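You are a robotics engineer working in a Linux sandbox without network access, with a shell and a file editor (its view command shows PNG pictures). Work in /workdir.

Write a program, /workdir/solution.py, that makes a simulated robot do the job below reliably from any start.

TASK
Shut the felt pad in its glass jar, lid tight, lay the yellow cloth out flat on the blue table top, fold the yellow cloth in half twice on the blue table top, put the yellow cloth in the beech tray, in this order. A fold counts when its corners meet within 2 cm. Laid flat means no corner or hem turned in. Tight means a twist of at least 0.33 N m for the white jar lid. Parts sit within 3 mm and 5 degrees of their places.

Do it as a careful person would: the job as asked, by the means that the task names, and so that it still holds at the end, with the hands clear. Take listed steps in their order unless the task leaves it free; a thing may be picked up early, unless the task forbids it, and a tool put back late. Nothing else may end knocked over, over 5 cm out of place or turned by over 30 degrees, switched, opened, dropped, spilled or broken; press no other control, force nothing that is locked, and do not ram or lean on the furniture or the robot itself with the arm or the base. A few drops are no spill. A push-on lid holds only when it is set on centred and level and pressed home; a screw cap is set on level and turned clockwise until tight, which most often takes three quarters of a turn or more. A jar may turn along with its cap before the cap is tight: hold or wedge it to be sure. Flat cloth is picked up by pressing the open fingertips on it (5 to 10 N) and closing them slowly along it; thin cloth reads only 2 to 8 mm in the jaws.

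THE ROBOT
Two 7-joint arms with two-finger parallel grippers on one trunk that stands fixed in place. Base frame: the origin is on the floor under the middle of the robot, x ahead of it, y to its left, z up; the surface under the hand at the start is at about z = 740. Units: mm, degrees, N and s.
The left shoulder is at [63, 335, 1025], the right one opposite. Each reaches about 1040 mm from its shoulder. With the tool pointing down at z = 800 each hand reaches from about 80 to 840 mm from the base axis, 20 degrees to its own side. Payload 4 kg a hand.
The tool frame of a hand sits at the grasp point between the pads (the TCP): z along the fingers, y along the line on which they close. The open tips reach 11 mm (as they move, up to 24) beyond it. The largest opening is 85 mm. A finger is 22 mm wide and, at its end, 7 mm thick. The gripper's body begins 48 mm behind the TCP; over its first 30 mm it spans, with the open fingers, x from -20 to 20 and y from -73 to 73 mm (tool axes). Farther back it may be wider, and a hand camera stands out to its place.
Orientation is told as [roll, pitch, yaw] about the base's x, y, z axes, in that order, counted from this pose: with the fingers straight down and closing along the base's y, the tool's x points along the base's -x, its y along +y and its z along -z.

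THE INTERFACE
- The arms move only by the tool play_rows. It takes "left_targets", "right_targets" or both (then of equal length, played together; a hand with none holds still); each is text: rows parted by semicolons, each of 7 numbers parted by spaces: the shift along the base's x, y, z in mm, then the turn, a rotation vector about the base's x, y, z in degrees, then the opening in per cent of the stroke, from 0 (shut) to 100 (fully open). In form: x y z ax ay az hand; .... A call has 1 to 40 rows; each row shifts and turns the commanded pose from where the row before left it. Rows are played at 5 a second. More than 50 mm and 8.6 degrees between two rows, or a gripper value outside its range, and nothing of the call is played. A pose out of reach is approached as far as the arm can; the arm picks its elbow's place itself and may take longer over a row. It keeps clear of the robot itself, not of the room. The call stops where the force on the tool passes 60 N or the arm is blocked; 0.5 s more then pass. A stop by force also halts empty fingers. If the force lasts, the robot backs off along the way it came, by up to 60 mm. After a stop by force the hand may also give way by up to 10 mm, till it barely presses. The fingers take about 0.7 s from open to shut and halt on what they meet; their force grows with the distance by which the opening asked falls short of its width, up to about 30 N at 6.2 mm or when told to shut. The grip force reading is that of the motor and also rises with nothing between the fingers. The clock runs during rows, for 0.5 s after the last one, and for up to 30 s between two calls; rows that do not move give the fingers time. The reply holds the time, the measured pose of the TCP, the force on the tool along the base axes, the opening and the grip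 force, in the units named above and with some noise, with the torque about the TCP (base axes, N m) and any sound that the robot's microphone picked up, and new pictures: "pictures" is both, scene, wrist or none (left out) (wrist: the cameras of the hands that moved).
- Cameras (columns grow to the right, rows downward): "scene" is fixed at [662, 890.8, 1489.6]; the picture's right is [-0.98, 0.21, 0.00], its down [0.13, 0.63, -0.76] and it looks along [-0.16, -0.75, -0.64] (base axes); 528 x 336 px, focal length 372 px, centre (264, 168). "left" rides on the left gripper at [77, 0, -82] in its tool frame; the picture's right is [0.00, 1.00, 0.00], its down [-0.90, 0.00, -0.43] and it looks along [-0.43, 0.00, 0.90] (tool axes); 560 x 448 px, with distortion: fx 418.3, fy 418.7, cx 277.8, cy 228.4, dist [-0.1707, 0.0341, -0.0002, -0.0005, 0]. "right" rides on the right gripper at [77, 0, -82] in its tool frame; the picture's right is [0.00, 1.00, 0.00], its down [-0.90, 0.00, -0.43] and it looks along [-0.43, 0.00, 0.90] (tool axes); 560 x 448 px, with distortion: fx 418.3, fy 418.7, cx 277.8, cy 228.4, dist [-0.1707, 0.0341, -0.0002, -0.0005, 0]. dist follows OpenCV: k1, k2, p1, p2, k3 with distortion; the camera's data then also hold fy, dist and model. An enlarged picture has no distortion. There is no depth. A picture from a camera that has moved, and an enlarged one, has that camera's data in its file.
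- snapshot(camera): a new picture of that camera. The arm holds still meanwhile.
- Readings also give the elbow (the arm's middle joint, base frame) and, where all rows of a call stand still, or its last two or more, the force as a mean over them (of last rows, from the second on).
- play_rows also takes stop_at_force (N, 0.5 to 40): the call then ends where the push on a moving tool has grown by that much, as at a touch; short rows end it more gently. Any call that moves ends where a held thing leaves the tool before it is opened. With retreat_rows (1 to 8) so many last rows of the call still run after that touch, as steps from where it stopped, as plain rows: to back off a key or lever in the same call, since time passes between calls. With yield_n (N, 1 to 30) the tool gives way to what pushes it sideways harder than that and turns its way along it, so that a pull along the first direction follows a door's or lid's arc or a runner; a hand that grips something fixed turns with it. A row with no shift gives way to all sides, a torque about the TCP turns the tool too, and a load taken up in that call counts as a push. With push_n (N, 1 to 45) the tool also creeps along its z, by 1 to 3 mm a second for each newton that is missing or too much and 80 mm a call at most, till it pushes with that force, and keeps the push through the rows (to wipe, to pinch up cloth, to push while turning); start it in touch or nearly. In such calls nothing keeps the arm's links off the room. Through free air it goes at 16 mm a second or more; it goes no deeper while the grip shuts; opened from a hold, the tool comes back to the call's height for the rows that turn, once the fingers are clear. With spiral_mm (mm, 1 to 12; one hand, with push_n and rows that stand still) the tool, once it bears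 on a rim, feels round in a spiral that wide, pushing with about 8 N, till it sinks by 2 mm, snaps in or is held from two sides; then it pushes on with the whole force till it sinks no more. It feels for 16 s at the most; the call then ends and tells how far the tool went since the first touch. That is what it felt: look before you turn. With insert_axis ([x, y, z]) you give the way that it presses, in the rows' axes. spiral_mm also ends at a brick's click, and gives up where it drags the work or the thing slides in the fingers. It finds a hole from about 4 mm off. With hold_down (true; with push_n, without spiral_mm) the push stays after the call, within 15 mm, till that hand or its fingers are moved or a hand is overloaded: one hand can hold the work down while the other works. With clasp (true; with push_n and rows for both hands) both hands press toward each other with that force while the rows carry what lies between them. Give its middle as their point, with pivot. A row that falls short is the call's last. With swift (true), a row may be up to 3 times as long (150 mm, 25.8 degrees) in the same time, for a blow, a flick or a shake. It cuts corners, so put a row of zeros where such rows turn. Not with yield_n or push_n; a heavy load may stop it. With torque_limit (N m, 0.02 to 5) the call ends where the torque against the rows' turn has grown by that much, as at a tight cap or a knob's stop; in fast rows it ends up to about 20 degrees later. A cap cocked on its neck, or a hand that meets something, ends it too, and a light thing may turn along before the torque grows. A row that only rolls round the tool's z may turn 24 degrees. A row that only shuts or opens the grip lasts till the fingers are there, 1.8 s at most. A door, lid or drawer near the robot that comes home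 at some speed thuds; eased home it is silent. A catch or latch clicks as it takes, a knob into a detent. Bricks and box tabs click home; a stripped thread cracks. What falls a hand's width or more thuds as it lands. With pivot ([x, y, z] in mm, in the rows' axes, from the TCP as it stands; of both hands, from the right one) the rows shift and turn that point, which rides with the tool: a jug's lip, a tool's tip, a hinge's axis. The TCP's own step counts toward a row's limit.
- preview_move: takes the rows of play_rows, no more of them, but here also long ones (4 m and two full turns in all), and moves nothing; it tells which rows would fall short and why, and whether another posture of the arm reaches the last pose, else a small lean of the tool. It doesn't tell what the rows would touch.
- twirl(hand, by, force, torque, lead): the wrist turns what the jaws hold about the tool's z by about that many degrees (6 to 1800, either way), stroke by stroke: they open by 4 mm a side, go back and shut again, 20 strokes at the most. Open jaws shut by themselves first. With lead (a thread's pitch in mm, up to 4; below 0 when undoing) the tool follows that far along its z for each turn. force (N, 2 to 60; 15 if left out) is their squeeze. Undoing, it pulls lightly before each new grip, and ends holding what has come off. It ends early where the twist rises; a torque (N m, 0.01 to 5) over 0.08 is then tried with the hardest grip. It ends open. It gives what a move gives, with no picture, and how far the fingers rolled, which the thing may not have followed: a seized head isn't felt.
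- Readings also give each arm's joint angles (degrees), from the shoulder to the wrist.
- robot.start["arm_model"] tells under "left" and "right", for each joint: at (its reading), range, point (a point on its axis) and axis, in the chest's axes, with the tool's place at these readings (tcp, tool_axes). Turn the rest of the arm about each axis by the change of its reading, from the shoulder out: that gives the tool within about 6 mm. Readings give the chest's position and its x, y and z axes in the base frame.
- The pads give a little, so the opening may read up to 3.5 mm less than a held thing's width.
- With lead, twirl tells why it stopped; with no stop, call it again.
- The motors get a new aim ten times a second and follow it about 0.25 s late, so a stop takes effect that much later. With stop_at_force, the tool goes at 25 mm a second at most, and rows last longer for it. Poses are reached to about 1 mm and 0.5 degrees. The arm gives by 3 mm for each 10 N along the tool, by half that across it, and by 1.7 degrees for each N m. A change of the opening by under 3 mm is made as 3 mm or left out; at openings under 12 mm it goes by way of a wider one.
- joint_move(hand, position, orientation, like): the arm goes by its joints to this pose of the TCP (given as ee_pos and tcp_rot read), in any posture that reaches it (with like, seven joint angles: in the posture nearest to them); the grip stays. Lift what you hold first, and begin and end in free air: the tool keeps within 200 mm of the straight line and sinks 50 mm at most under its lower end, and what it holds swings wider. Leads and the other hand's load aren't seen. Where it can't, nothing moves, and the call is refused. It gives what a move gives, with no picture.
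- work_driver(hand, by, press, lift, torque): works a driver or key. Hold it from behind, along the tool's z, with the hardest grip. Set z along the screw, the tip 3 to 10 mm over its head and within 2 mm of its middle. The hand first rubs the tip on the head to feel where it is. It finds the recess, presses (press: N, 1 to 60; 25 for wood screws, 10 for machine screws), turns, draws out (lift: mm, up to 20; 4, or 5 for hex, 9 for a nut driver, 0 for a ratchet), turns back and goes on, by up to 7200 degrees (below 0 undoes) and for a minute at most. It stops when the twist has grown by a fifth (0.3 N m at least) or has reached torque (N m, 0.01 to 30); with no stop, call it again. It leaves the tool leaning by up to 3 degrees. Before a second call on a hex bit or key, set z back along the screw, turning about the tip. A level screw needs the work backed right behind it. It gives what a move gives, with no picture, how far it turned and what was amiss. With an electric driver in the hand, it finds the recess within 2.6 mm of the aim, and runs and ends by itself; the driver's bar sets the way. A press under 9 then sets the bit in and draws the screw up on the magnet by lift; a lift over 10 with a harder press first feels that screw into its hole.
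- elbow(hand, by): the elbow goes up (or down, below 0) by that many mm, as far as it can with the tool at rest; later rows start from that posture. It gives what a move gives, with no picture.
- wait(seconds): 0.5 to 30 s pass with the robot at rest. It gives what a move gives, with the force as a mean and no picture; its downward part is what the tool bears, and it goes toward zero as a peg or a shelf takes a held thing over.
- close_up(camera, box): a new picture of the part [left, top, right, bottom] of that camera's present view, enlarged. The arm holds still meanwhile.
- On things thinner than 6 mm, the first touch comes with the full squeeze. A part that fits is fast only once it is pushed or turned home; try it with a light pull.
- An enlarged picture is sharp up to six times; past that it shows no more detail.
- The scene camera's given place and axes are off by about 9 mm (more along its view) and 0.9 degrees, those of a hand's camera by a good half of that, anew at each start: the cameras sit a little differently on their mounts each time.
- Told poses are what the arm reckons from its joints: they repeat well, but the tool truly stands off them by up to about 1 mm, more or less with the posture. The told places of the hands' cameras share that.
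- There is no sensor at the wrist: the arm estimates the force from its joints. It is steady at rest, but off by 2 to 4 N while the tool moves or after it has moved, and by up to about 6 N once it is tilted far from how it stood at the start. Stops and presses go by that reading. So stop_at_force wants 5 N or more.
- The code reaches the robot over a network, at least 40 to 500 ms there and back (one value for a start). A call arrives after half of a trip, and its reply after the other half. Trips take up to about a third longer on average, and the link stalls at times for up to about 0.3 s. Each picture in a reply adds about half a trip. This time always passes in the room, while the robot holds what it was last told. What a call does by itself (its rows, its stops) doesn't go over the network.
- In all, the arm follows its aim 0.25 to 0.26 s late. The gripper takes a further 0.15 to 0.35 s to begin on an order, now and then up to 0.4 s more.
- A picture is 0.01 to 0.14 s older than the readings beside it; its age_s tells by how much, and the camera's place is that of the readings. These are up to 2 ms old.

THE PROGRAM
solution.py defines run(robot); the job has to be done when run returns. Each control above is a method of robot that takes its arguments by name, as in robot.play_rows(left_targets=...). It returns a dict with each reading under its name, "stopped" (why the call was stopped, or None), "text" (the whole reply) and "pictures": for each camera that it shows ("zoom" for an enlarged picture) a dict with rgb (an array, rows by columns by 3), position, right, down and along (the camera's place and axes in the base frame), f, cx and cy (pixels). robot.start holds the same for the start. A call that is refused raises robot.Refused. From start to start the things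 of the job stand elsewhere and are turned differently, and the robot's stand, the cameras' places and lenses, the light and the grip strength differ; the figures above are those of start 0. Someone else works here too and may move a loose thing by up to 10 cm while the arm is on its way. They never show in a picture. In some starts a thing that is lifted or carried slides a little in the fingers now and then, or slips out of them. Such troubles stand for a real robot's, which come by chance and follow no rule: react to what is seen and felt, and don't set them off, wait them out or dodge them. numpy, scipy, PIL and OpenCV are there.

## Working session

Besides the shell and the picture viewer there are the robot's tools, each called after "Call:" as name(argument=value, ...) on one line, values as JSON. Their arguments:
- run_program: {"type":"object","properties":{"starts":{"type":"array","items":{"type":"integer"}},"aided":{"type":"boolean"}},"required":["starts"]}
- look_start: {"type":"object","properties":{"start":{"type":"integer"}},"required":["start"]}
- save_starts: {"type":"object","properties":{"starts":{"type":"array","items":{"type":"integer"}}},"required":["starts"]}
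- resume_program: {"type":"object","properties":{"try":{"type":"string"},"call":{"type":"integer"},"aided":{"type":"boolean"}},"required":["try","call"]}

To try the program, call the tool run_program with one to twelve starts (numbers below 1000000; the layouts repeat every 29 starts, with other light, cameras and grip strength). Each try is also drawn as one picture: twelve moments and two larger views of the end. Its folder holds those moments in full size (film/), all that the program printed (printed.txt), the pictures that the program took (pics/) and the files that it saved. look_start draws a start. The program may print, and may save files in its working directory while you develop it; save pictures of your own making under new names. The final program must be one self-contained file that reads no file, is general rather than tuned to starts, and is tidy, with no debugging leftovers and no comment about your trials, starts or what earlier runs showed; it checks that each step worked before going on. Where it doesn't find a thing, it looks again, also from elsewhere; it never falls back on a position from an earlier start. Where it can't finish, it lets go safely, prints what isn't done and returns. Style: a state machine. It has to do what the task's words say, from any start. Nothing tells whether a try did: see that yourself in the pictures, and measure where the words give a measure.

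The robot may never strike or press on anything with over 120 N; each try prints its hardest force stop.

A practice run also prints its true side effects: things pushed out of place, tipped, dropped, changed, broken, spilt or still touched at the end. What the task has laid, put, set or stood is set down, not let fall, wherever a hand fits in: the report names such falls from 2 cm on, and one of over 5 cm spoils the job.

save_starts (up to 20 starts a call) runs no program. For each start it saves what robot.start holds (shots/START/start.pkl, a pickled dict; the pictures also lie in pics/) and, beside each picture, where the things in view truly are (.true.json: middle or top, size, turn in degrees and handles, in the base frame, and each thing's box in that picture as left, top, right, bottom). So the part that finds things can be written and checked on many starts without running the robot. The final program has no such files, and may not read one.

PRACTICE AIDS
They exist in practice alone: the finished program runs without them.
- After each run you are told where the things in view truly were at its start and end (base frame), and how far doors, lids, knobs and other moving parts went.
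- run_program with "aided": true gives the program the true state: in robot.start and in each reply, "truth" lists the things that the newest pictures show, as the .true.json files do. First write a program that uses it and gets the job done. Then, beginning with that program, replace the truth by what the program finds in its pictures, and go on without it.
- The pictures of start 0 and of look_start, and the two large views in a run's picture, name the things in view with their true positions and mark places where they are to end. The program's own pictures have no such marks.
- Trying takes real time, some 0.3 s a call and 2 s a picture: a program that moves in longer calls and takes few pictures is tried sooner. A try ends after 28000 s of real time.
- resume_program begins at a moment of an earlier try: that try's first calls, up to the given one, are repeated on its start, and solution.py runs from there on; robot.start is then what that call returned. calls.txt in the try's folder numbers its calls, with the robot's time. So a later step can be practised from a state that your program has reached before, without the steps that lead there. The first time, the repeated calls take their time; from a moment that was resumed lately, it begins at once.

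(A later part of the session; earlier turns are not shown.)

View /workdir/out/m.png

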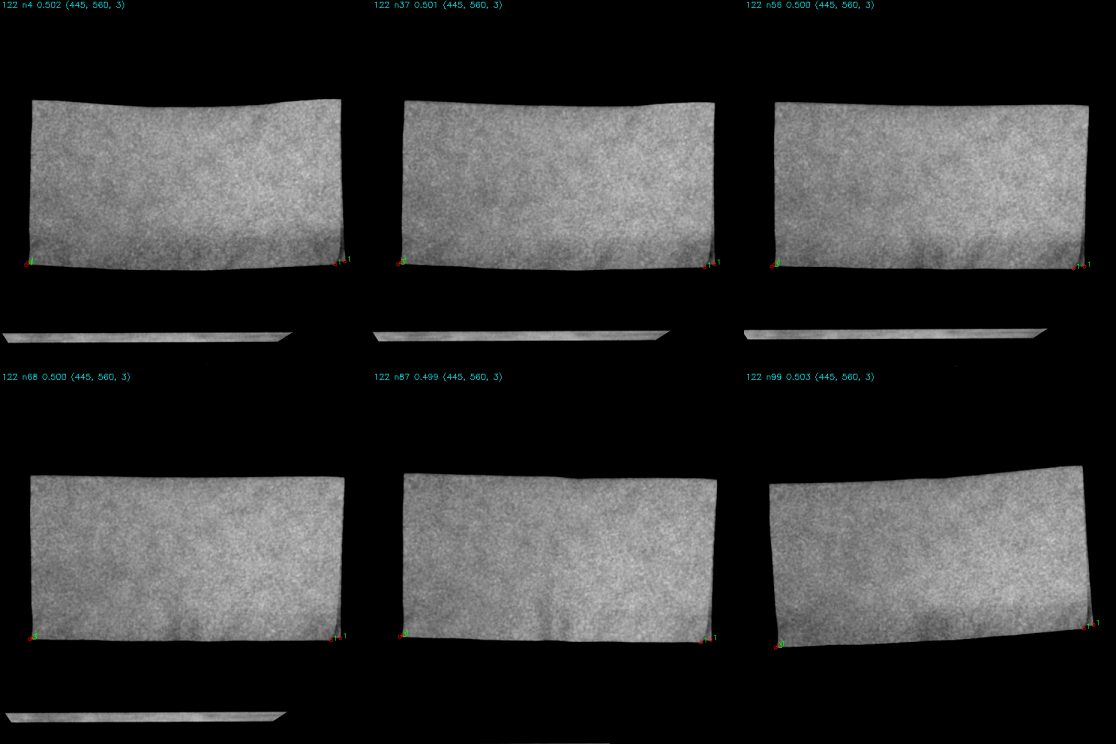

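```bash
cd /workdir && wc -l src/*.py && cat src/a_base.py
```

```text
   415 src/a_base.py
   143 src/b_view.py
   121 src/c_shape.py
   408 src/d_plan.py
   136 src/dev.py
   204 src/e_cell.py
   105 src/exp1.py
    37 src/exp10.py
    62 src/exp11.py
    45 src/exp12.py
    19 src/exp13.py
    32 src/exp14.py
    41 src/exp15.py
    22 src/exp16.py
    14 src/exp17.py
    49 src/exp18.py
    98 src/exp2.py
    32 src/exp3.py
     6 src/exp4.py
    10 src/exp5.py
    19 src/exp6.py
    16 src/exp7.py
    24 src/exp8.py
    27 src/exp9.py
    32 src/explib.py
    55 src/explib4.py
   277 src/f_jar.py
   426 src/g_cloth.py
   160 src/h_job.py
     3 src/p.py
  3038 total
"""Shut the pad in its jar, lay the cloth flat, fold it twice and put it in the tray."""
import heapq
import itertools
from dataclasses import dataclass, field, replace
from functools import cached_property, lru_cache, partial

import cv2
import numpy as np
from scipy import ndimage
from scipy.optimize import least_squares
from scipy.spatial.distance import cdist
from scipy.spatial.transform import Rotation

SIDES = ("left", "right")
OTHER = {"left": "right", "right": "left"}
SHOULDER = {"left": np.array([63.0, 335.0, 1025.0]), "right": np.array([63.0, -335.0, 1025.0])}
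UPPER_ARM, FOREARM, WRIST = 420.8, 314.3, 309.5
STROKE = 85.0
TOP = 740.0
TRAVEL = TOP + 150.0
CAMERA = np.array([77.0, 0.0, -82.0])
UP = np.array([0.0, 0.0, 1.0])
DOWN = [0.0, 0.0, -1.0]
BLUE_TINTS = np.array([-0.28, -0.38])
TRAY_RIM, TRAY_FLOOR, TRAY_HALF = TOP + 35.0, TOP + 6.0, np.array([130.0, 125.0])
TOP_HALF = np.array([500.0, 232.0])
CLOTH = np.array([376.0, 347.0])

# Balls (x, y, z, radius) in the tool frame that enclose a hand and its camera.
HAND = np.array([[0, 0, 8, 16], [0, 45, -55, 28], [0, -45, -55, 28], [0, 0, -125, 42], [-38, 0, -105, 24],
                 [80, 0, -100, 24], [55, 22, -155, 30], [55, -22, -155, 30], [0, 0, -220, 46],
                 [0, 0, -WRIST, 52]], float)
RADII = np.concatenate([HAND[:, 3], [76.0], np.full(9, 60.0)])  # with those round the shoulder and the links
STAND = np.array([165.0, 470.0, 890.0])  # the front, the ends and the top of the plate that the arms stand on
POST = 45.0  # the room to be left round the robot's middle


class Trouble(Exception):
    """A step did not work; the state machine decides how to go on."""


# ---------------------------------------------------------------- geometry

def norm(v):
    return float(np.linalg.norm(v))


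def unit(v):
    return np.asarray(v, float) / max(norm(v), 1e-9)


def wrap(angle):
    return (angle + 180.0) % 360.0 - 180.0


def bearing(v):
    return float(np.degrees(np.arctan2(v[1], v[0])))


def ray(angle):
    return np.array([np.cos(np.radians(angle)), np.sin(np.radians(angle))])


def left_of(v):
    return np.array([-v[1], v[0]])


def turned(v, angle):
    c, s = ray(angle)
    return c * np.asarray(v) + s * left_of(v)


def at(xy, z):
    return np.array([xy[0], xy[1], z], float)


def tip_length(gap):
    """How far the fingertips stand beyond the TCP at this opening."""
    return float(np.interp(gap, [0, 25, 40, 58, 72, 85], [24, 23.4, 22, 19, 15.5, 11]))


def leaning(lean):
    return cv2.Rodrigues(np.radians([lean[1], -lean[0], 0.0]))[0]


@lru_cache(maxsize=50000)
def tool_axes(heading, *lean):
    c, s = ray(heading)
    return leaning(lean) @ np.array([[c, s, 0.0], [s, -c, 0.0], [0.0, 0.0, -1.0]])


@dataclass
class Pose:
    """TCP place, bearing of the camera side, the way (degrees) that the fingers lean from straight down,
    and how much the pose is disliked where there is a choice."""
    p: np.ndarray
    heading: float
    lean: np.ndarray = (0.0, 0.0)
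    cost: float = 0.0

    def __post_init__(self):
        self.p, self.lean = np.array(self.p, float), np.array(self.lean, float)

    @property
    def axes(self):
        return tool_axes(float(self.heading), *self.lean.tolist())

    @staticmethod
    def of(p, axes):
        z = axes[:, 2]
        lean = np.degrees(np.arctan2(norm(z[:2]), -z[2])) * unit(z[:2])
        return Pose(p, bearing((leaning(lean).T @ axes)[:, 0]), lean)

    def shifted(self, d):
        return replace(self, p=self.p + d)

    def raised(self, dz):
        return self.shifted(UP * dz)

    def carrying(self, local):
        """The pose that puts this point of the tool, and not the TCP, at the place."""
        return self.shifted(-self.axes @ local)


def read_pose(reply, side):
    turn = Rotation.from_euler("xyz", reply[side + "_tcp_rot"], degrees=True).as_matrix()
    return Pose.of(reply[side + "_ee_pos"], turn @ np.diag([-1.0, 1.0, -1.0]))


def azimuth(side, p):
    return bearing(np.asarray(p)[:2] - SHOULDER[side][:2])


def spin(side, pose):
    return wrap(pose.heading - azimuth(side, pose.p))


def turn_about(a, b, axis):
    return np.degrees(np.arctan2((np.cross(a, b) * axis).sum(-1), (a * b).sum(-1)))


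def units(vectors):
    return vectors / np.maximum(np.linalg.norm(vectors, axis=-1, keepdims=True), 1e-9)


def postures(side, poses):
    """For each pose, with the elbow up: whether the arm reaches it, its joint angles, and balls that enclose it."""
    p, axes = np.array([pose.p for pose in poses]), np.array([pose.axes for pose in poses])
    span = p - WRIST * axes[:, :, 2] - SHOULDER[side]
    d = np.linalg.norm(span, axis=1, keepdims=True)
    along = np.clip((UPPER_ARM ** 2 - FOREARM ** 2 + d * d) / (2 * d), 0.0, UPPER_ARM)
    upper = span / d * along + units(UP - span * span[:, 2:] / d ** 2) * np.sqrt(UPPER_ARM ** 2 - along ** 2)
    fore = units(span - upper)
    hinge = units(np.cross(UP, span))
    bend = units(np.cross(fore, axes[:, :, 2]))
    bend[(bend * hinge).sum(1) < -0.3] *= -1.0
    mirror = 1.0 if side == "left" else -1.0
    joints = np.column_stack([
        -mirror * np.degrees(np.arctan2(span[:, 1], span[:, 0])), turn_about(UP, upper, hinge), np.zeros(len(p)),
        turn_about(upper, fore, hinge), mirror * turn_about(hinge, bend, fore), turn_about(fore, axes[:, :, 2], bend),
        mirror * turn_about(-bend, axes[:, :, 1], axes[:, :, 2])])
    reached = (d[:, 0] > 255.0) & (d[:, 0] < 722.0) & (np.abs(joints[:, [0, 5, 6]]) < [125.0, 110.0, 160.0]).all(1)
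    links = [SHOULDER[side] + upper * part for part in (0.0, 0.2, 0.4, 0.6, 0.8, 1.0)]
    links += [SHOULDER[side] + upper + (span - upper) * part for part in (0.2, 0.4, 0.6, 0.8)]
    centres = np.concatenate([p[:, None] + np.einsum("nij,kj->nki", axes, HAND[:, :3]), np.stack(links, 1)], 1)
    return reached, joints, centres


def arm_gaps(left, right, tips=True):
    """The gap between the two arms, for each pairing of their sets of balls; with or without the fingertips."""
    apart = cdist(left.reshape(-1, 3), right.reshape(-1, 3)).reshape(len(left), len(RADII), len(right), len(RADII))
    skip = 0 if tips else 1
    return (apart - RADII[:, None, None] - RADII)[:, skip:, :, skip:].min(axis=(1, 3))


@dataclass
class Patch:
    """A level rectangle with the axes u and v."""
    centre: np.ndarray
    u: np.ndarray
    half: np.ndarray

    @property
    def v(self):
        return left_of(self.u)

    def point(self, u, v):
        return self.centre + u * self.u + v * self.v

    @property
    def corners(self):
        return np.array([self.point(*self.half * signs) for signs in ((-1, -1), (1, -1), (1, 1), (-1, 1))])

    def local(self, xy):
        return (np.asarray(xy, float)[..., :2] - self.centre) @ np.array([self.u, self.v]).T

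    def margin(self, xy):
        """How far inside of the edges the outermost of these points lies."""
        return float((self.half - np.abs(self.local(xy))).min())

    def grid(self, step, border=0.0):
        """Places all over it, in columns along u and rows along v."""
        u, v = np.meshgrid(*(np.arange(-size, size + 1e-6, step) for size in self.half + border))
        return self.centre + u[..., None] * self.u + v[..., None] * self.v

    @staticmethod
    def around(points):
        """The smallest one round the points, with u along its longer side."""
        centre, size, angle = cv2.minAreaRect(np.asarray(points, np.float32))
        return Patch(np.array(centre), ray(angle + 90.0 * (size[0] < size[1])), np.array([max(size), min(size)]) / 2)


@dataclass
class Table(Patch):
    """The blue top: u runs along it to the right, v away from the robot, where a wall stands behind it.
    What the hands have to keep off is given as upright cylinders: x, y, top, radius."""
    things: np.ndarray = field(default_factory=lambda: np.zeros((0, 4)))

    @staticmethod
    def around(points):
        top = Patch.around(points)
        return Table(top.centre, top.u if top.v @ top.centre > 0 else -top.u, top.half)

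    def room(self, centres, radii):
        """For each set of balls, its distance from the nearest of the things."""
        if not len(self.things):
            return np.full(len(centres), np.inf)
        beside = cdist(centres.reshape(-1, 3)[:, :2], self.things[:, :2]).reshape(*centres.shape[:2], -1) - self.things[:, 3]
        above = centres[:, :, 2:] - self.things[:, 2]
        return (np.hypot(np.maximum(beside, 0.0), np.maximum(above, 0.0)) - radii[:, None]).min(axis=(1, 2))

    def possible(self, side, poses, gap=0.0):
        """Those of the poses that the arm reaches without touching anything, the cheapest first, and the balls for each."""
        if not poses:
            return [], []
        reached, joints, balls = postures(side, poses)
        off_wall = (self.local(balls)[:, :, 1] + RADII).max(1) < self.half[1] + 6.0
        off_top = (balls[:, 1:, 2] - RADII[1:]).min(1) > TOP + 2.0
        off_stand = ((np.dstack([balls[:, :, 0], np.abs(balls[:, :, 1]), balls[:, :, 2]]) - STAND).max(2) > RADII).all(1)
        off_post = (np.linalg.norm(balls[:, :, :2], axis=2) > RADII + POST).all(1)
        kept = np.flatnonzero(reached & off_wall & off_top & off_stand & off_post)
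        if not len(kept):
            return [], []
        fingers = np.array([[0.0, k * (gap / 2 + out), tip_length(gap) - back] for k in (-1, 1) for out, back in ((2, 9), (10, 36))])
        centres = np.array([poses[i].p + fingers @ poses[i].axes.T for i in kept])
        room = self.room(np.concatenate([centres, balls[kept, 1:len(HAND)]], 1),
                         np.concatenate([[10.0, 15.0, 10.0, 15.0], HAND[1:, 3]]))
        costs = np.maximum(0.0, 20.0 - room) + np.maximum(0.0, 38.0 - joints[kept, 3])
        found = [(replace(poses[i], cost=poses[i].cost + cost), i) for i, cost, free in zip(kept, costs, room) if free > 1.0]
        found.sort(key=lambda item: item[0].cost)
        return [pose for pose, _ in found], balls[[i for _, i in found]]

    def rest(self, side):
        """Where an arm waits, out to its own side."""
        out = 1.0 if side == "left" else -1.0
        way = out * (25.0 + 1.3 * max(0.0, out * bearing(self.v)))
        return Pose(at(SHOULDER[side][:2] + 390.0 * ray(way), 1060.0), way)

    def first(self, side, poses, gap=0.0):
        """The cheapest possible one of the poses, with the other arm at rest; or None."""
        poses, balls = self.possible(side, list(poses), gap)
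        resting = postures(OTHER[side], [self.rest(OTHER[side])])[2]
        return next((pose for pose, arm in zip(poses, balls) if arm_gaps(arm[None], resting)[0, 0] > 20.0), None)

    def clear(self, side, pose):
        """The pose taken up and back to where the hand can travel and turn."""
        back = max(0.0, self.local(pose.p)[1] - self.half[1] + 150.0)
        pose = pose.shifted(at(-back * self.v, max(0.0, TRAVEL - pose.p[2])))
        span = pose.p - WRIST * pose.axes[:, 2] - SHOULDER[side]
        return pose.shifted(at(-unit(span[:2]) * 1.2 * max(0.0, norm(span) - 712.0), 0.0))

    def way(self, side, start, goal, gap=STROKE):
        """The steps from one pose to another by way of free air."""
        return [Step(self.clear(side, start)), Step(self.clear(side, goal), gap), Step(goal)]

    def choose(self, offers, gap=0.0, apart=12.0):
        """Of the poses on offer for one or both hands, the cheapest possible that keep the arms apart; or None."""
        if len(offers) == 1:
            found = {side: self.first(side, poses, gap) for side, poses in offers.items()}
            return found if all(found.values()) else None
        found = {side: self.possible(side, poses, gap) for side, poses in offers.items()}
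        if not all(poses for poses, _ in found.values()):
            return None
        (left, left_balls), (right, right_balls) = ((found[side][0][:28], found[side][1][:28]) for side in SIDES)
        gaps = arm_gaps(left_balls, right_balls)
        cost = np.add.outer([pose.cost for pose in left], [pose.cost for pose in right])
        cost = cost + 0.6 * np.clip(apart + 30.0 - gaps, 0.0, None) + 1e6 * (gaps < apart)
        i, j = np.unravel_index(cost.argmin(), cost.shape)
        return None if cost[i, j] >= 1e6 else {"left": left[i], "right": right[j]}


# ---------------------------------------------------------------- motion

@dataclass
class Step:
    """A straight stretch of a hand's way. No pose: stand still. No gap: keep the grip."""
    pose: Pose = None
    gap: float = None
    speed: float = 230.0
    rows: int = 1
    ramp: bool = False


def rows_between(start, goal, swing, first_gap, last_gap, count):
    """Rows of shift, turn and opening (mm) from one pose to another, the heading changing by `swing`."""
    rows, axes = [], start.axes
    for part in np.arange(1, count + 1) / count:
        tool = Pose(goal.p, start.heading + swing * part, start.lean + (goal.lean - start.lean) * part).axes
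        rows.append([*(goal.p - start.p) / count, *Rotation.from_matrix(tool @ axes.T).as_rotvec(degrees=True),
                     first_gap + (last_gap - first_gap) * part])
        axes = tool
    return rows


def targets(rows, part):
    """A part of each hand's rows as the robot takes them."""
    def text(row):
        return " ".join(f"{x:.3f}" for x in (*row[:6], np.clip(100.0 * row[6] / STROKE, 0.0, 100.0)))

    return {side + "_targets": "; ".join(map(text, rows[side][part])) for side in rows}


class Arms:
    """Plays ways of one or both hands as rows, and keeps the newest readings."""

    def __init__(self, robot):
        self.robot = robot
        self.reply = robot.start
        self.asked = {side: STROKE for side in SIDES}

    def pose(self, side):
        return read_pose(self.reply, side)

    def gap(self, side):
        return self.reply[side + "_finger_gap"]

    def grip(self, side):
        return self.reply[side + "_grasp_force"]

    def force(self, side):
        return np.array(self.reply[side + "_contact_force"], float)

    def call(self, control, **arguments):
        try:
            reply = getattr(self.robot, control)(**arguments)
        except self.robot.Refused as refusal:
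            raise Trouble(f"{control} was refused: {refusal}")
        if "left_ee_pos" in reply:
            self.reply = reply
        return reply

    def play(self, ways, pictures="none", **options):
        """Plays lists of steps, side by side; returns why the robot stopped early, or None."""
        rows = self._rows(ways)
        self.asked.update({side: rows[side][-1][-1] for side in ways})
        total = len(next(iter(rows.values())))
        for first in range(0, total, 40):
            reply = self.call("play_rows", pictures=pictures if first + 40 >= total else "none",
                              **targets(rows, slice(first, first + 40)), **options)
            if reply["stopped"]:
                return reply["stopped"]
        return None

    def can_play(self, ways):
        """Asks the robot whether its arms could go these ways from where they stand."""
        try:
            return "fall short" not in self.call("preview_move", **targets(self._rows(ways, coarse=True), slice(40)))["text"]
        except Trouble:
            return False

    def _rows(self, ways, coarse=False):
        now = {side: (self.pose(side), self._spin(side), self.asked[side]) for side in ways}
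        rows = {side: [] for side in ways}
        for steps in itertools.zip_longest(*ways.values(), fillvalue=Step()):
            stretches, count = {}, 1
            for side, step in zip(ways, steps):
                start, start_spin, gap = now[side]
                goal = step.pose or start
                now[side] = (goal, spin(side, goal) if step.pose else start_spin, gap if step.gap is None else step.gap)
                swing = wrap(azimuth(side, goal.p) - azimuth(side, start.p)) + now[side][1] - start_spin
                turn = 6.0 * max(norm(row[3:6]) for row in rows_between(start, goal, swing, gap, gap, 6))
                wanted = turn / 45.0 if coarse else max(step.rows, norm(goal.p - start.p) / (step.speed / 5), turn / 7.6)
                count = max(count, int(np.ceil(wanted - 1e-6)))
                stretches[side] = (start, goal, swing, gap if step.ramp else now[side][2], now[side][2])
            for side in ways:
                rows[side] += rows_between(*stretches[side], count)
        return rows

    def _spin(self, side):
        """The hand's heading from its arm's azimuth, counted on the side that the last joint stands on."""
        pose = self.pose(side)
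        joint = self.reply[side + "_joint angles"][6] * (-1.0 if side == "left" else 1.0)
        return joint + wrap(spin(side, pose) - joint)

    def go(self, ways, tolerance=6.0, **options):
        """Plays the ways through free air and makes sure that the hands got to their ends."""
        stopped = self.play(ways, **options)
        goals = {side: [step for step in way if step.pose][-1:] for side, way in ways.items()}
        goals = {side: way for side, way in goals.items() if way}
        if not stopped and self._miss(goals) > tolerance:
            stopped = self.play(goals, **options)
        if stopped or self._miss(goals) > tolerance:
            raise Trouble(stopped or "a hand fell short of its aim")

    def _miss(self, goals):
        misses = [max(norm(way[0].pose.p - self.pose(side).p),
                      np.degrees(Rotation.from_matrix(way[0].pose.axes @ self.pose(side).axes.T).magnitude()))
                  for side, way in goals.items()]
        return max(misses, default=0.0)

    def swing(self, side, pose):
        """Goes to a pose in free air by the joints, ending with the elbow up."""
        angles = Rotation.from_matrix(pose.axes @ np.diag([-1.0, 1.0, -1.0])).as_euler("xyz", degrees=True)
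        self.call("joint_move", hand=side, position=pose.p.round(1).tolist(), orientation=angles.round(2).tolist(),
                  like=postures(side, [pose])[1][0].round(1).tolist())
```

```bash
cd /workdir && cat src/d_plan.py
```

```text
# ---------------------------------------------------------------- planning a lay

PINCH = 50.0  # the opening with which the fingers are set on the cloth
GATHER = 18.0  # how far the hand follows the outer finger in, so that the inner one stands still
HEM = 66.0  # the cloth between its edge and the inner finger
SCOOP = 35.0  # how much of the folded cloth the fingers scoop up
TRAIL = 145.0  # how far behind the hand the point lies that drawn cloth turns about
ROLL, CREST, TUG = 12.0, 100.0, 100.0
TAUT = 378.0  # the most that the hands go apart to pull an edge taut
LEANS = [(a, b) for a in range(-72, 73, 12) for b in range(-60, 61, 12) if np.hypot(a, b) < 74]


@dataclass
class Pinch(Pose):
    """Open fingertips on the cloth: the way that they gather it, how far the hand follows, the place where they
    end up holding it, that point of the tool, and the corner's `loose` and `roll`."""
    closing: np.ndarray = None
    gather: float = 0.0
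    point: np.ndarray = None
    tip: np.ndarray = None
    loose: bool = False
    roll: float = 0.0

    def gathered(self, pose, gap, opening=PINCH):
        """Where the hand that stands at `pose` is to be when its fingers have closed from `opening` to `gap`."""
        tips = pose.p + pose.axes @ [self.tip[0], 0.0, tip_length(opening)] + at(self.closing * self.gather, 0.0)
        return Pose(tips, pose.heading, pose.lean + self.closing * self.roll).carrying([self.tip[0], 0.0, tip_length(gap)])


def pinch_offers(corner, outline, sense, fussy):
    """Ways to pinch the cloth at a corner, with the camera to one side (sense 1 or -1) of the closing line.
    The hand leans only across that line, so that both fingertips touch."""
    slides = sorted(itertools.product(range(0, 61, 6), range(0, 31, 6)), key=norm)
    gather = GATHER * (corner.outer > -PINCH / 2)
    offers = []
    for angle in corner.angle + np.array([0.0, 9.0, -9.0] if corner.exact else [0.0, 15.0, -15.0, 30.0, -30.0, 45.0, -45.0, 67.0, -67.0, 90.0]):
        c, s = ray(angle)
        closing = c * corner.inward + s * corner.along
        first = corner.point + corner.along * (corner.inset + abs(s) * PINCH / 2) + corner.inward * (corner.outer + abs(c) * PINCH / 2)
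        spots = (first + a * corner.along + b * corner.inward for a, b in slides)
        spot = next((p for p in spots if corner.exact or min(outline.depth(p + k * closing * PINCH / 2) for k in (-1, 1)) > 2.0), None)
        if spot is None:
            continue
        heading = bearing(closing) + 90.0 * sense
        for tilt in np.arange(-48.0, 49.0, 8.0):
            if corner.loose and tilt * ray(heading) @ corner.along < LEAN:
                continue
            edge = -11.0 * np.sign(tilt)
            cost = 0.5 * abs(tilt) + (6.0 if corner.exact else fussy) * abs(angle - corner.angle) + 0.5 * norm(spot - first)
            pinch = Pinch(at(spot, TOP + 1.0), heading, ray(heading) * tilt + closing * corner.roll / 2, cost, closing, gather,
                          spot + closing * gather, np.array([edge, 0.0, tip_length(0.0)]), corner.loose, corner.roll)
            offers.append(pinch.carrying([edge, 0.0, tip_length(PINCH)]))
    return offers


def pinches(table, corners, outline, fussy):
    """All the sets of pinches, by hand, with which one or two corners can be taken."""
    offers = [{sense: pinch_offers(corner, outline, sense, fussy) for sense in (1, -1)} for corner in corners]
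    found = (table.choose({side: offer[sense] for side, offer, sense in zip(sides, offers, senses)}, PINCH)
             for sides in itertools.permutations(SIDES, len(corners))
             for senses in itertools.product((1, -1), repeat=len(corners)))
    return [holds for holds in found if holds]


def cost_of(poses):
    return sum(pose.cost for pose in poses.values())


def unwinds(first, second):
    """Whether a wrist would have to go the long way round between two sets of poses."""
    return any(abs(spin(side, second[side]) - spin(side, pose)) > 150.0 for side, pose in first.items())


@dataclass
class Lane:
    """Where cloth is laid: the hands start above `start` and go along `way`; its trailing edge ends at `edge`."""
    start: np.ndarray
    edge: np.ndarray
    way: np.ndarray
    over_edge: bool
    cost: float


@dataclass
class Lay:
    """What is to be done with the cloth: it is `length` long, `head` of it in the fingers or ahead of them, and `width`
    wide, and is to lie on the `floor` within `area`; the hands may first pull it taut, `span` apart at the most."""
    area: Patch
    length: float
    width: float
    head: float = HEM
    span: float = 0.0
    fussy: float = 1.0
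    flip: float = 10.0
    glide: float = 34.0
    smooth: float = 0.0
    ahead: float = 0.0
    short: float = 20.0
    pitch: float = 0.0
    graze: float = 0.0
    drags: tuple = (90.0, 50.0, 20.0)
    inland: float = 23.0
    homeward: float = 0.0
    iron: bool = False

    @property
    def tail(self):
        return self.length - self.head

    def lanes(self, table):
        area = self.area
        for angle in np.arange(0.0, 360.0, 22.5):
            way = turned(area.u, angle)
            over_edge = bool(way @ table.v > 0.99)
            for drag in (0.0,) if over_edge else self.drags:
                length = self.length + drag
                slack = area.half - (np.abs(ray(angle)) * length + np.abs(ray(angle + 90.0)) * self.width) / 2
                if slack.min() < 0.0:
                    continue
                for u, v in itertools.product(*(np.linspace(-s, s, 1 + 2 * int(np.ceil(s / 70))) for s in slack)):
                    edge = area.point(u, v) - way * (length / 2 - drag)
                    back = table.local(edge)[1] + table.half[1] + 22.0 if over_edge else drag or 115.0
                    cost = 0.0 if over_edge else self.inland + 0.3 * (self.drags[0] - drag) + self.homeward * max(0.0, -way @ table.v)
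                    cost += 8.0 * (np.abs([u, v]) >= slack).sum()
                    cost += self.homeward * abs((edge + way * self.length)[1]) / 700.0 * (not over_edge)
                    yield Lane(edge - way * back, edge, way, over_edge, cost + 0.01 * np.hypot(u, v))


@dataclass
class Carry:
    """Cloth in one or both hands. The line between them is to be turned by `turn`, and made `spread` times as long."""
    table: Table
    holds: dict
    turn: float
    spread: float = 1.0

    @property
    def middle(self):
        return np.mean([hold.point for hold in self.holds.values()], axis=0)

    @property
    def span(self):
        return 2.0 * norm(next(iter(self.holds.values())).point - self.middle)

    def points(self, middle, short=0.0):
        """The places of the hands round a middle, with `short` degrees of the turn still to come."""
        return {side: middle + turned(hold.point - self.middle, self.turn - short) * self.spread
                for side, hold in self.holds.items()}

    def poses(self, points, z, short=0.0, opening=0.0, pitch=(0.0, 0.0)):
        """Poses that hold the cloth at these points, the fingers pointing as nearly `pitch` off straight down as may be.
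        With an opening, they are to let go there: the fingertips' lowest corner is at z, and either finger has that much room."""
        offers, touching = {}, opening > 0.0
        for side, hold in self.holds.items():
            heading = hold.heading + self.turn - short
            first = hold.lean @ ray(hold.heading)
            wanted = norm(pitch) * np.sign(pitch @ left_of(ray(heading)))
            lag = (STAGES * (WIDE - 14.0) + 14.0 - PINCH) / 2 * hold.loose * (at(unit(pitch), 0.0) if norm(pitch) else -UP)
            offers[side] = []
            for a, b in LEANS:
                if hold.loose and a * np.sign(first) < LEAN - 5.0:
                    continue
                cost = 0.5 * abs(a) + 0.2 * abs(a - first) + (1.5 if touching else 0.7) * abs(b - wanted)
                pose = Pose(at(points[side], z) + lag, heading, turned(np.array([a, b], float), heading), cost)
                rise = 11.0 * abs(pose.axes[2, 0]) + hold.tip[0] * pose.axes[2, 0] + 8.0 * abs(pose.axes[2, 1])
                offers[side].append(pose.carrying(hold.tip - pose.axes[2] * rise * touching))
        return self.table.choose(offers, 2.0 * opening)

    def route(self, marks):
        """Poses for each of the marks, or None if one is out of reach or a wrist would have to unwind on the way."""
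        found = []
        for mark in marks:
            poses = self.poses(*mark)
            if not poses or found and unwinds(found[-1], poses):
                return None
            found.append(poses)
        return found

    def lift(self, hub, lay):
        """Up from the top and round, till the cloth hangs free over the hub."""
        height = lay.tail + 70.0
        parts = np.linspace(0.0, 1.0, 2 + int(abs(self.turn) / 30.0 + 1.0))
        return self.route((self.points(self.middle + (hub - self.middle) * part, short),
                           TOP + 80.0 + (height - 80.0) * min(1.0, 1.6 * part), short)
                          for part, short in zip(parts, self.turn * (1.0 - parts)))

    def iron(self, hub, lane, lay):
        """From hanging free over the hub, a detour that draws the cloth's end over the front edge, to open tucks."""
        table, height = self.table, TOP + lay.tail + 70.0
        short = wrap(bearing(lane.way) - bearing(table.v))
        for aside, reach in itertools.product((0.0, -60.0, 60.0, 120.0, 180.0), (250.0, 200.0)):
            front = table.point(table.local(lay.area.centre)[0] + aside, -table.half[1] - 22.0)
            over = front + table.v * reach
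            marks = [(hub, height, 0.0), ((hub + front) / 2, height, 0.5), (front, height, 1.0), (front, TOP + 200.0, 1.0),
                     (over, TOP + 90.0, 1.0), (over, TOP + 220.0, 1.0), ((over + hub) / 2, height, 1.0), (hub, height, 0.5), (hub, height, 0.0)]
            route = self.route((self.points(xy, short * part), z, short * part) for xy, z, part in marks)
            if route:
                return route
        return []

    def run(self, lane, lay):
        """From hanging free, down along the lane to the floor. The cloth's end brushes the floor first, or its edge."""
        if lane.over_edge:
            hang = min(200.0, lay.tail - 50.0)
            marks = [(lane.start, hang), (lane.start + lane.way * 0.85 * hang, lay.glide + 6.0)]
        else:
            graze = max(60.0, norm(lane.edge - lane.start) - 30.0) if lay.graze else 60.0
            marks = [(lane.start, lay.tail + 12.0 + lay.graze), (lane.start + lane.way * graze, lay.tail - 18.0 + lay.graze)]
        marks = [(self.points(xy), TOP + z) for xy, z in [(lane.start, lay.tail + 70.0), *marks]]
        pitch = lane.way * lay.pitch
        marks.append((self.points(lane.edge + lane.way * (lay.tail - lay.short)), TOP + lay.glide, 0.0, 0.0, pitch))
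        end = self.points(lane.edge + lane.way * lay.tail)
        if lay.pitch:
            marks.append((end, TOP + 5.0, 0.0, 1.0, pitch))
        return self.route(marks + [(end, TOP + 5.0, 0.0, PINCH)] * (lay.pitch >= 0.0))


def strain(side, xy):
    """Roughly how many degrees the hand has to lean to get there."""
    return max(0.0, norm(xy - SHOULDER[side][:2]) - 660.0) / 5.0


@dataclass(eq=False)
class Plan:
    lay: Lay
    carry: Carry
    lane: Lane
    hub: np.ndarray
    flipped: bool
    cost: float
    lift: list = None
    run: list = None

    def __lt__(self, other):
        return self.cost < other.cost

    @property
    def wide(self):
        """The carry with the hands as far apart as they may come."""
        return replace(self.carry, spread=max(1.0, self.lay.span / max(self.carry.span, 1.0)))


def drafts(table, zone, outline, corners, lay):
    """Pairings of pinches and lanes, with a first guess of their cost.
    A held hem comes out flat only if it lands the same side up as it lay, and not flipped."""
    spots, lanes = zone.grid(30.0, -110.0).reshape(-1, 2), list(lay.lanes(table))
    for holds in pinches(table, corners, outline, lay.fussy):
        points = [hold.point for hold in holds.values()]
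        body = corners[0].inward if len(points) == 1 else left_of(unit(points[1] - points[0]))
        body = body * np.copysign(1.0, body @ (outline.middle - points[0]))
        hub = min(spots, key=lambda xy: max(norm(xy - SHOULDER[side][:2]) for side in holds) + 0.3 * norm(xy - zone.centre))
        for lane, flipped in itertools.product(lanes, (False, True)):
            turn = wrap(bearing(-lane.way) - bearing(body) + 180.0 * flipped)
            cost = cost_of(holds) + lane.cost + abs(turn) / 9.0 + lay.flip * flipped
            plan = Plan(lay, Carry(table, holds, turn), lane, hub, flipped, cost)
            strains = [strain(side, xy) for middle in (lane.start, lane.edge + lane.way * lay.tail)
                       for side, xy in plan.wide.points(middle).items()]
            if max(strains) < 75.0 and (len(points) == 1 or abs(turn) < 140.0):
                yield replace(plan, cost=plan.cost + 0.5 * sum(strains))


def repriced(plans, surcharge, patience):
    """The plans, which come cheapest first, in the order that they have with a surcharge; None rules a plan out.
    The cheapest so far is given out at the latest when `patience` of them are waiting."""
    waiting = []
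    for plan in plans:
        while waiting and (waiting[0].cost <= plan.cost or len(waiting) > patience):
            yield heapq.heappop(waiting)
        more = surcharge(plan)
        if more is not None:
            plan.cost += more
            heapq.heappush(waiting, plan)
    yield from sorted(waiting)


def plans_to_lay(table, zone, outline, corners, lay, after=lambda plan: 0.0):
    """Ways to take the cloth by the corners and lay it, the cheapest first. `after` tells what a plan costs later on."""
    lifts = {}

    def work_out(plan):
        wide, key = plan.wide, (id(plan.carry.holds), round(plan.carry.turn))
        if key not in lifts:
            lift = wide.poses(wide.points(plan.hub), TOP + lay.tail + 70.0) and plan.carry.lift(plan.hub, lay)
            lifts[key] = lift, 50.0 * bool(lift and lay.iron and not plan.lane.over_edge and not wide.iron(plan.hub, plan.lane, lay))
        plan.lift, unironed = lifts[key]
        plan.run = plan.lift and wide.run(plan.lane, lay)
        return 0.5 * cost_of(plan.run[-1]) + unironed if plan.run and not unwinds(plan.lift[-1], plan.run[0]) else None

    plans = repriced(sorted(drafts(table, zone, outline, corners, lay)), after, 1000)
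    return repriced(itertools.islice(plans, 400), work_out, 14)


def whole_lay(zone, corners, span):
    """The lay for cloth that is held by both ends of one edge, which is to leave it flat."""
    width = min(CLOTH, key=lambda side: abs(side - norm(corners[0].point - corners[1].point)))
    return Lay(zone, CLOTH.sum() - width, max(width, span), corners[0].outer + HEM - 7.0, span, flip=100.0, glide=45.0,
               short=16.0, smooth=12.0, ahead=6.0, pitch=36.0, inland=80.0, homeward=70.0, iron=True)


def edge_costs(table, zone):
    """The bearings that the edges of a flat cloth face, and what it costs to lay the cloth out by each edge."""
    corners, found = Patch(zone.point(0.0, -15.0), zone.u, CLOTH / 2).corners, []
    for k in range(4):
        ends = side_corners(corners, k)
        plans = plans_to_lay(table, zone, Outline.through(corners), ends, whole_lay(zone, ends, TAUT),
                             lambda plan: None if plan.flipped else 0.0)
        found.append((bearing(-ends[0].inward), next((plan.cost for plan in plans), 450.0)))
    return np.transpose(found)


def middle_line(corners, k, crease=None):
    """The two ends of the line that halves the k-th side of a rectangle and the opposite one, to be pinched astride.
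    If the cloth has a crease toward some way, its layers are loose at the other end."""
    ends = [(corners[i] + corners[(i + 1) % 4]) / 2 for i in (k, (k + 2) % 4)]
    along = unit(ends[1] - ends[0])
    loose = [crease is not None and way @ crease > 0.0 for way in (along, -along)]
    return [Corner(end, way, left_of(along), inset=17.0 if free else 11.0, outer=-PINCH / 2, exact=True, loose=free)
            for end, way, free in zip(ends, (along, -along), loose)]


def plans_to_fold(table, zone, tray, outline, k, crease):
    """Ways to halve the k-th side of the cloth, the cheapest first, with a look ahead to the next step: the pinch for
    the second fold, or if there is a crease already, the way into the tray."""
    corners, costs = outline.corners(), {}
    lengths = sides_of(corners)
    length, width = lengths[[k, k - 2]].mean() / 2, lengths[[k - 1, k - 3]].mean()

    def next_step(plan):
        lane = plan.lane
        key = tuple(np.round(np.concatenate([lane.edge / 30.0, lane.way * 10.0])))
        if key not in costs and crease is None:
            strip = Patch(lane.edge + lane.way * length / 2, left_of(lane.way), np.array([width, length]) / 2).corners
            costs[key] = min(map(cost_of, pinches(table, middle_line(strip, 0, lane.way), Outline(strip), 3.0)), default=500.0)
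        elif key not in costs:
            hitch = lane.edge + lane.way * (length - SCOOP + TUG)
            found = tows(table, tray, hitch, lane.way, length) if zone.margin(hitch + lane.way * (SCOOP + 25.0)) > 0.0 else ()
            costs[key] = min((tow.cost for tow in found), default=500.0) + 150.0 * lane.over_edge
        return costs[key]

    lay = Lay(zone, length, width, head=PINCH / 2, flip=0.0, pitch=-48.0)
    if crease is not None:
        lay = replace(lay, graze=8.0, drags=(180.0, 140.0, 100.0))
    return plans_to_lay(table, zone, outline, middle_line(corners, k, crease), lay, next_step)


@dataclass
class Tow:
    """The places of a hand that draws the folded cloth along, its heights, and by how much the cloth has turned at each."""
    places: np.ndarray
    heights: np.ndarray
    turns: np.ndarray
    cost: float = 0.0


def tugs(hitch, crease, _):
    """A short pull straight on."""
    yield Tow(hitch + np.outer([0.5 * TUG, TUG - 10.0, TUG], crease), TOP + np.array([24.0, 24.0, 7.0]), np.zeros(3))


def tow_to(goal, way, hitch, crease, lead, ahead):
    """The places of a hand that draws the cloth, never pushing it, to arrive along `way`, and the cloth's heading at each.
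    It goes `lead` steps straight on, and then aims at the line of arrival, so many mm `ahead`."""
    places, headings = [hitch], [bearing(crease)]
    while (goal - places[-1]) @ way > 1.0 and len(places) < 24:
        aim = goal - way * max(0.0, (goal - places[-1]) @ way - ahead)
        off = np.clip(wrap(bearing(aim - places[-1]) - headings[-1]), -85.0, 85.0) * (len(places) > lead)
        step = ray(headings[-1] + off) * min(40.0, norm(goal - places[-1]))
        places.append(places[-1] + step)
        headings.append(headings[-1] + wrap(bearing(step + ray(headings[-1]) * TRAIL) - headings[-1]))
    return np.array(places[1:]), np.array(headings[1:])


def tows(top, tray, hitch, crease, length):
    """The ways into the tray, for cloth that is held at `hitch` and trails `length` back from its crease."""
    for way in (tray.u, tray.v, -tray.u, -tray.v):
        rim, goal = tray.centre - way * TRAY_HALF.mean(), tray.centre + way * (length / 2 - SCOOP + 5.0)
        if (rim - hitch) @ way < 20.0 or way @ top.u < 0.6:
            continue
        for lead, ahead in itertools.product(range(5), (50.0, 100.0, 200.0)):
            places, headings = tow_to(goal, way, hitch, crease, lead, ahead)
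            over = int(np.argmax((places - rim) @ way > 0.0))
            skew, aside = abs(wrap(headings[over] - bearing(way))), abs((places[over] - rim) @ left_of(way))
            turns = headings - bearing(crease)
            if norm(places[-1] - goal) < 1.0 and skew < 35.0 and aside < 25.0 and top.margin(places) > 40.0:
                rising = np.interp([tray.margin(xy) for xy in places], [-120.0, -45.0], [24.0, CREST])
                heights = TOP + np.minimum(rising, np.interp(np.linalg.norm(places - goal, axis=1), [0.0, 150.0], [40.0, CREST]))
                heights[-1] = TRAY_FLOOR + 7.0
                yield Tow(places, heights, turns, 0.4 * np.abs(np.diff(turns, prepend=0.0)).sum() + skew + aside + 0.5 * len(places))


def routes_to_tow(table, outline, crease, tows_from):
    """Pinches at the middle of the last crease, with routes along the tows and the way that the cloth then points; the
    cheapest first. The cloth never hangs free, for then its inner layer would slide out."""
    corners, found = outline.corners(), []
    k = min(range(4), key=lambda k: side_corners(corners, k)[0].inward @ crease)
    ends, length = side_corners(corners, k), sides_of(corners)[[k - 1, k - 3]].mean()
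    middle = replace(ends[0], point=(ends[0].point + ends[1].point) / 2, inset=0.0, outer=SCOOP - PINCH, exact=True, roll=ROLL)
    for holds in pinches(table, [middle], outline, 1.0):
        (side, hold), = holds.items()
        for tow in sorted(tows_from(hold.point, -hold.closing, length), key=lambda tow: tow.cost)[:4]:
            carry = Carry(table, holds, tow.turns[-1])
            marks = [({side: xy}, z, carry.turn - turn) for xy, z, turn in zip(tow.places, tow.heights, tow.turns)]
            route = carry.route([({side: hold.point}, max(TOP + 20.0, tow.heights[0] - 30.0), carry.turn), *marks[:-1], (*marks[-1], 34.0)])
            if route:
                found.append((hold.cost + tow.cost + np.mean([cost_of(poses) for poses in route]), holds, route, turned(-hold.closing, carry.turn)))
    return [item[1:] for item in sorted(found, key=lambda item: item[0])]
```

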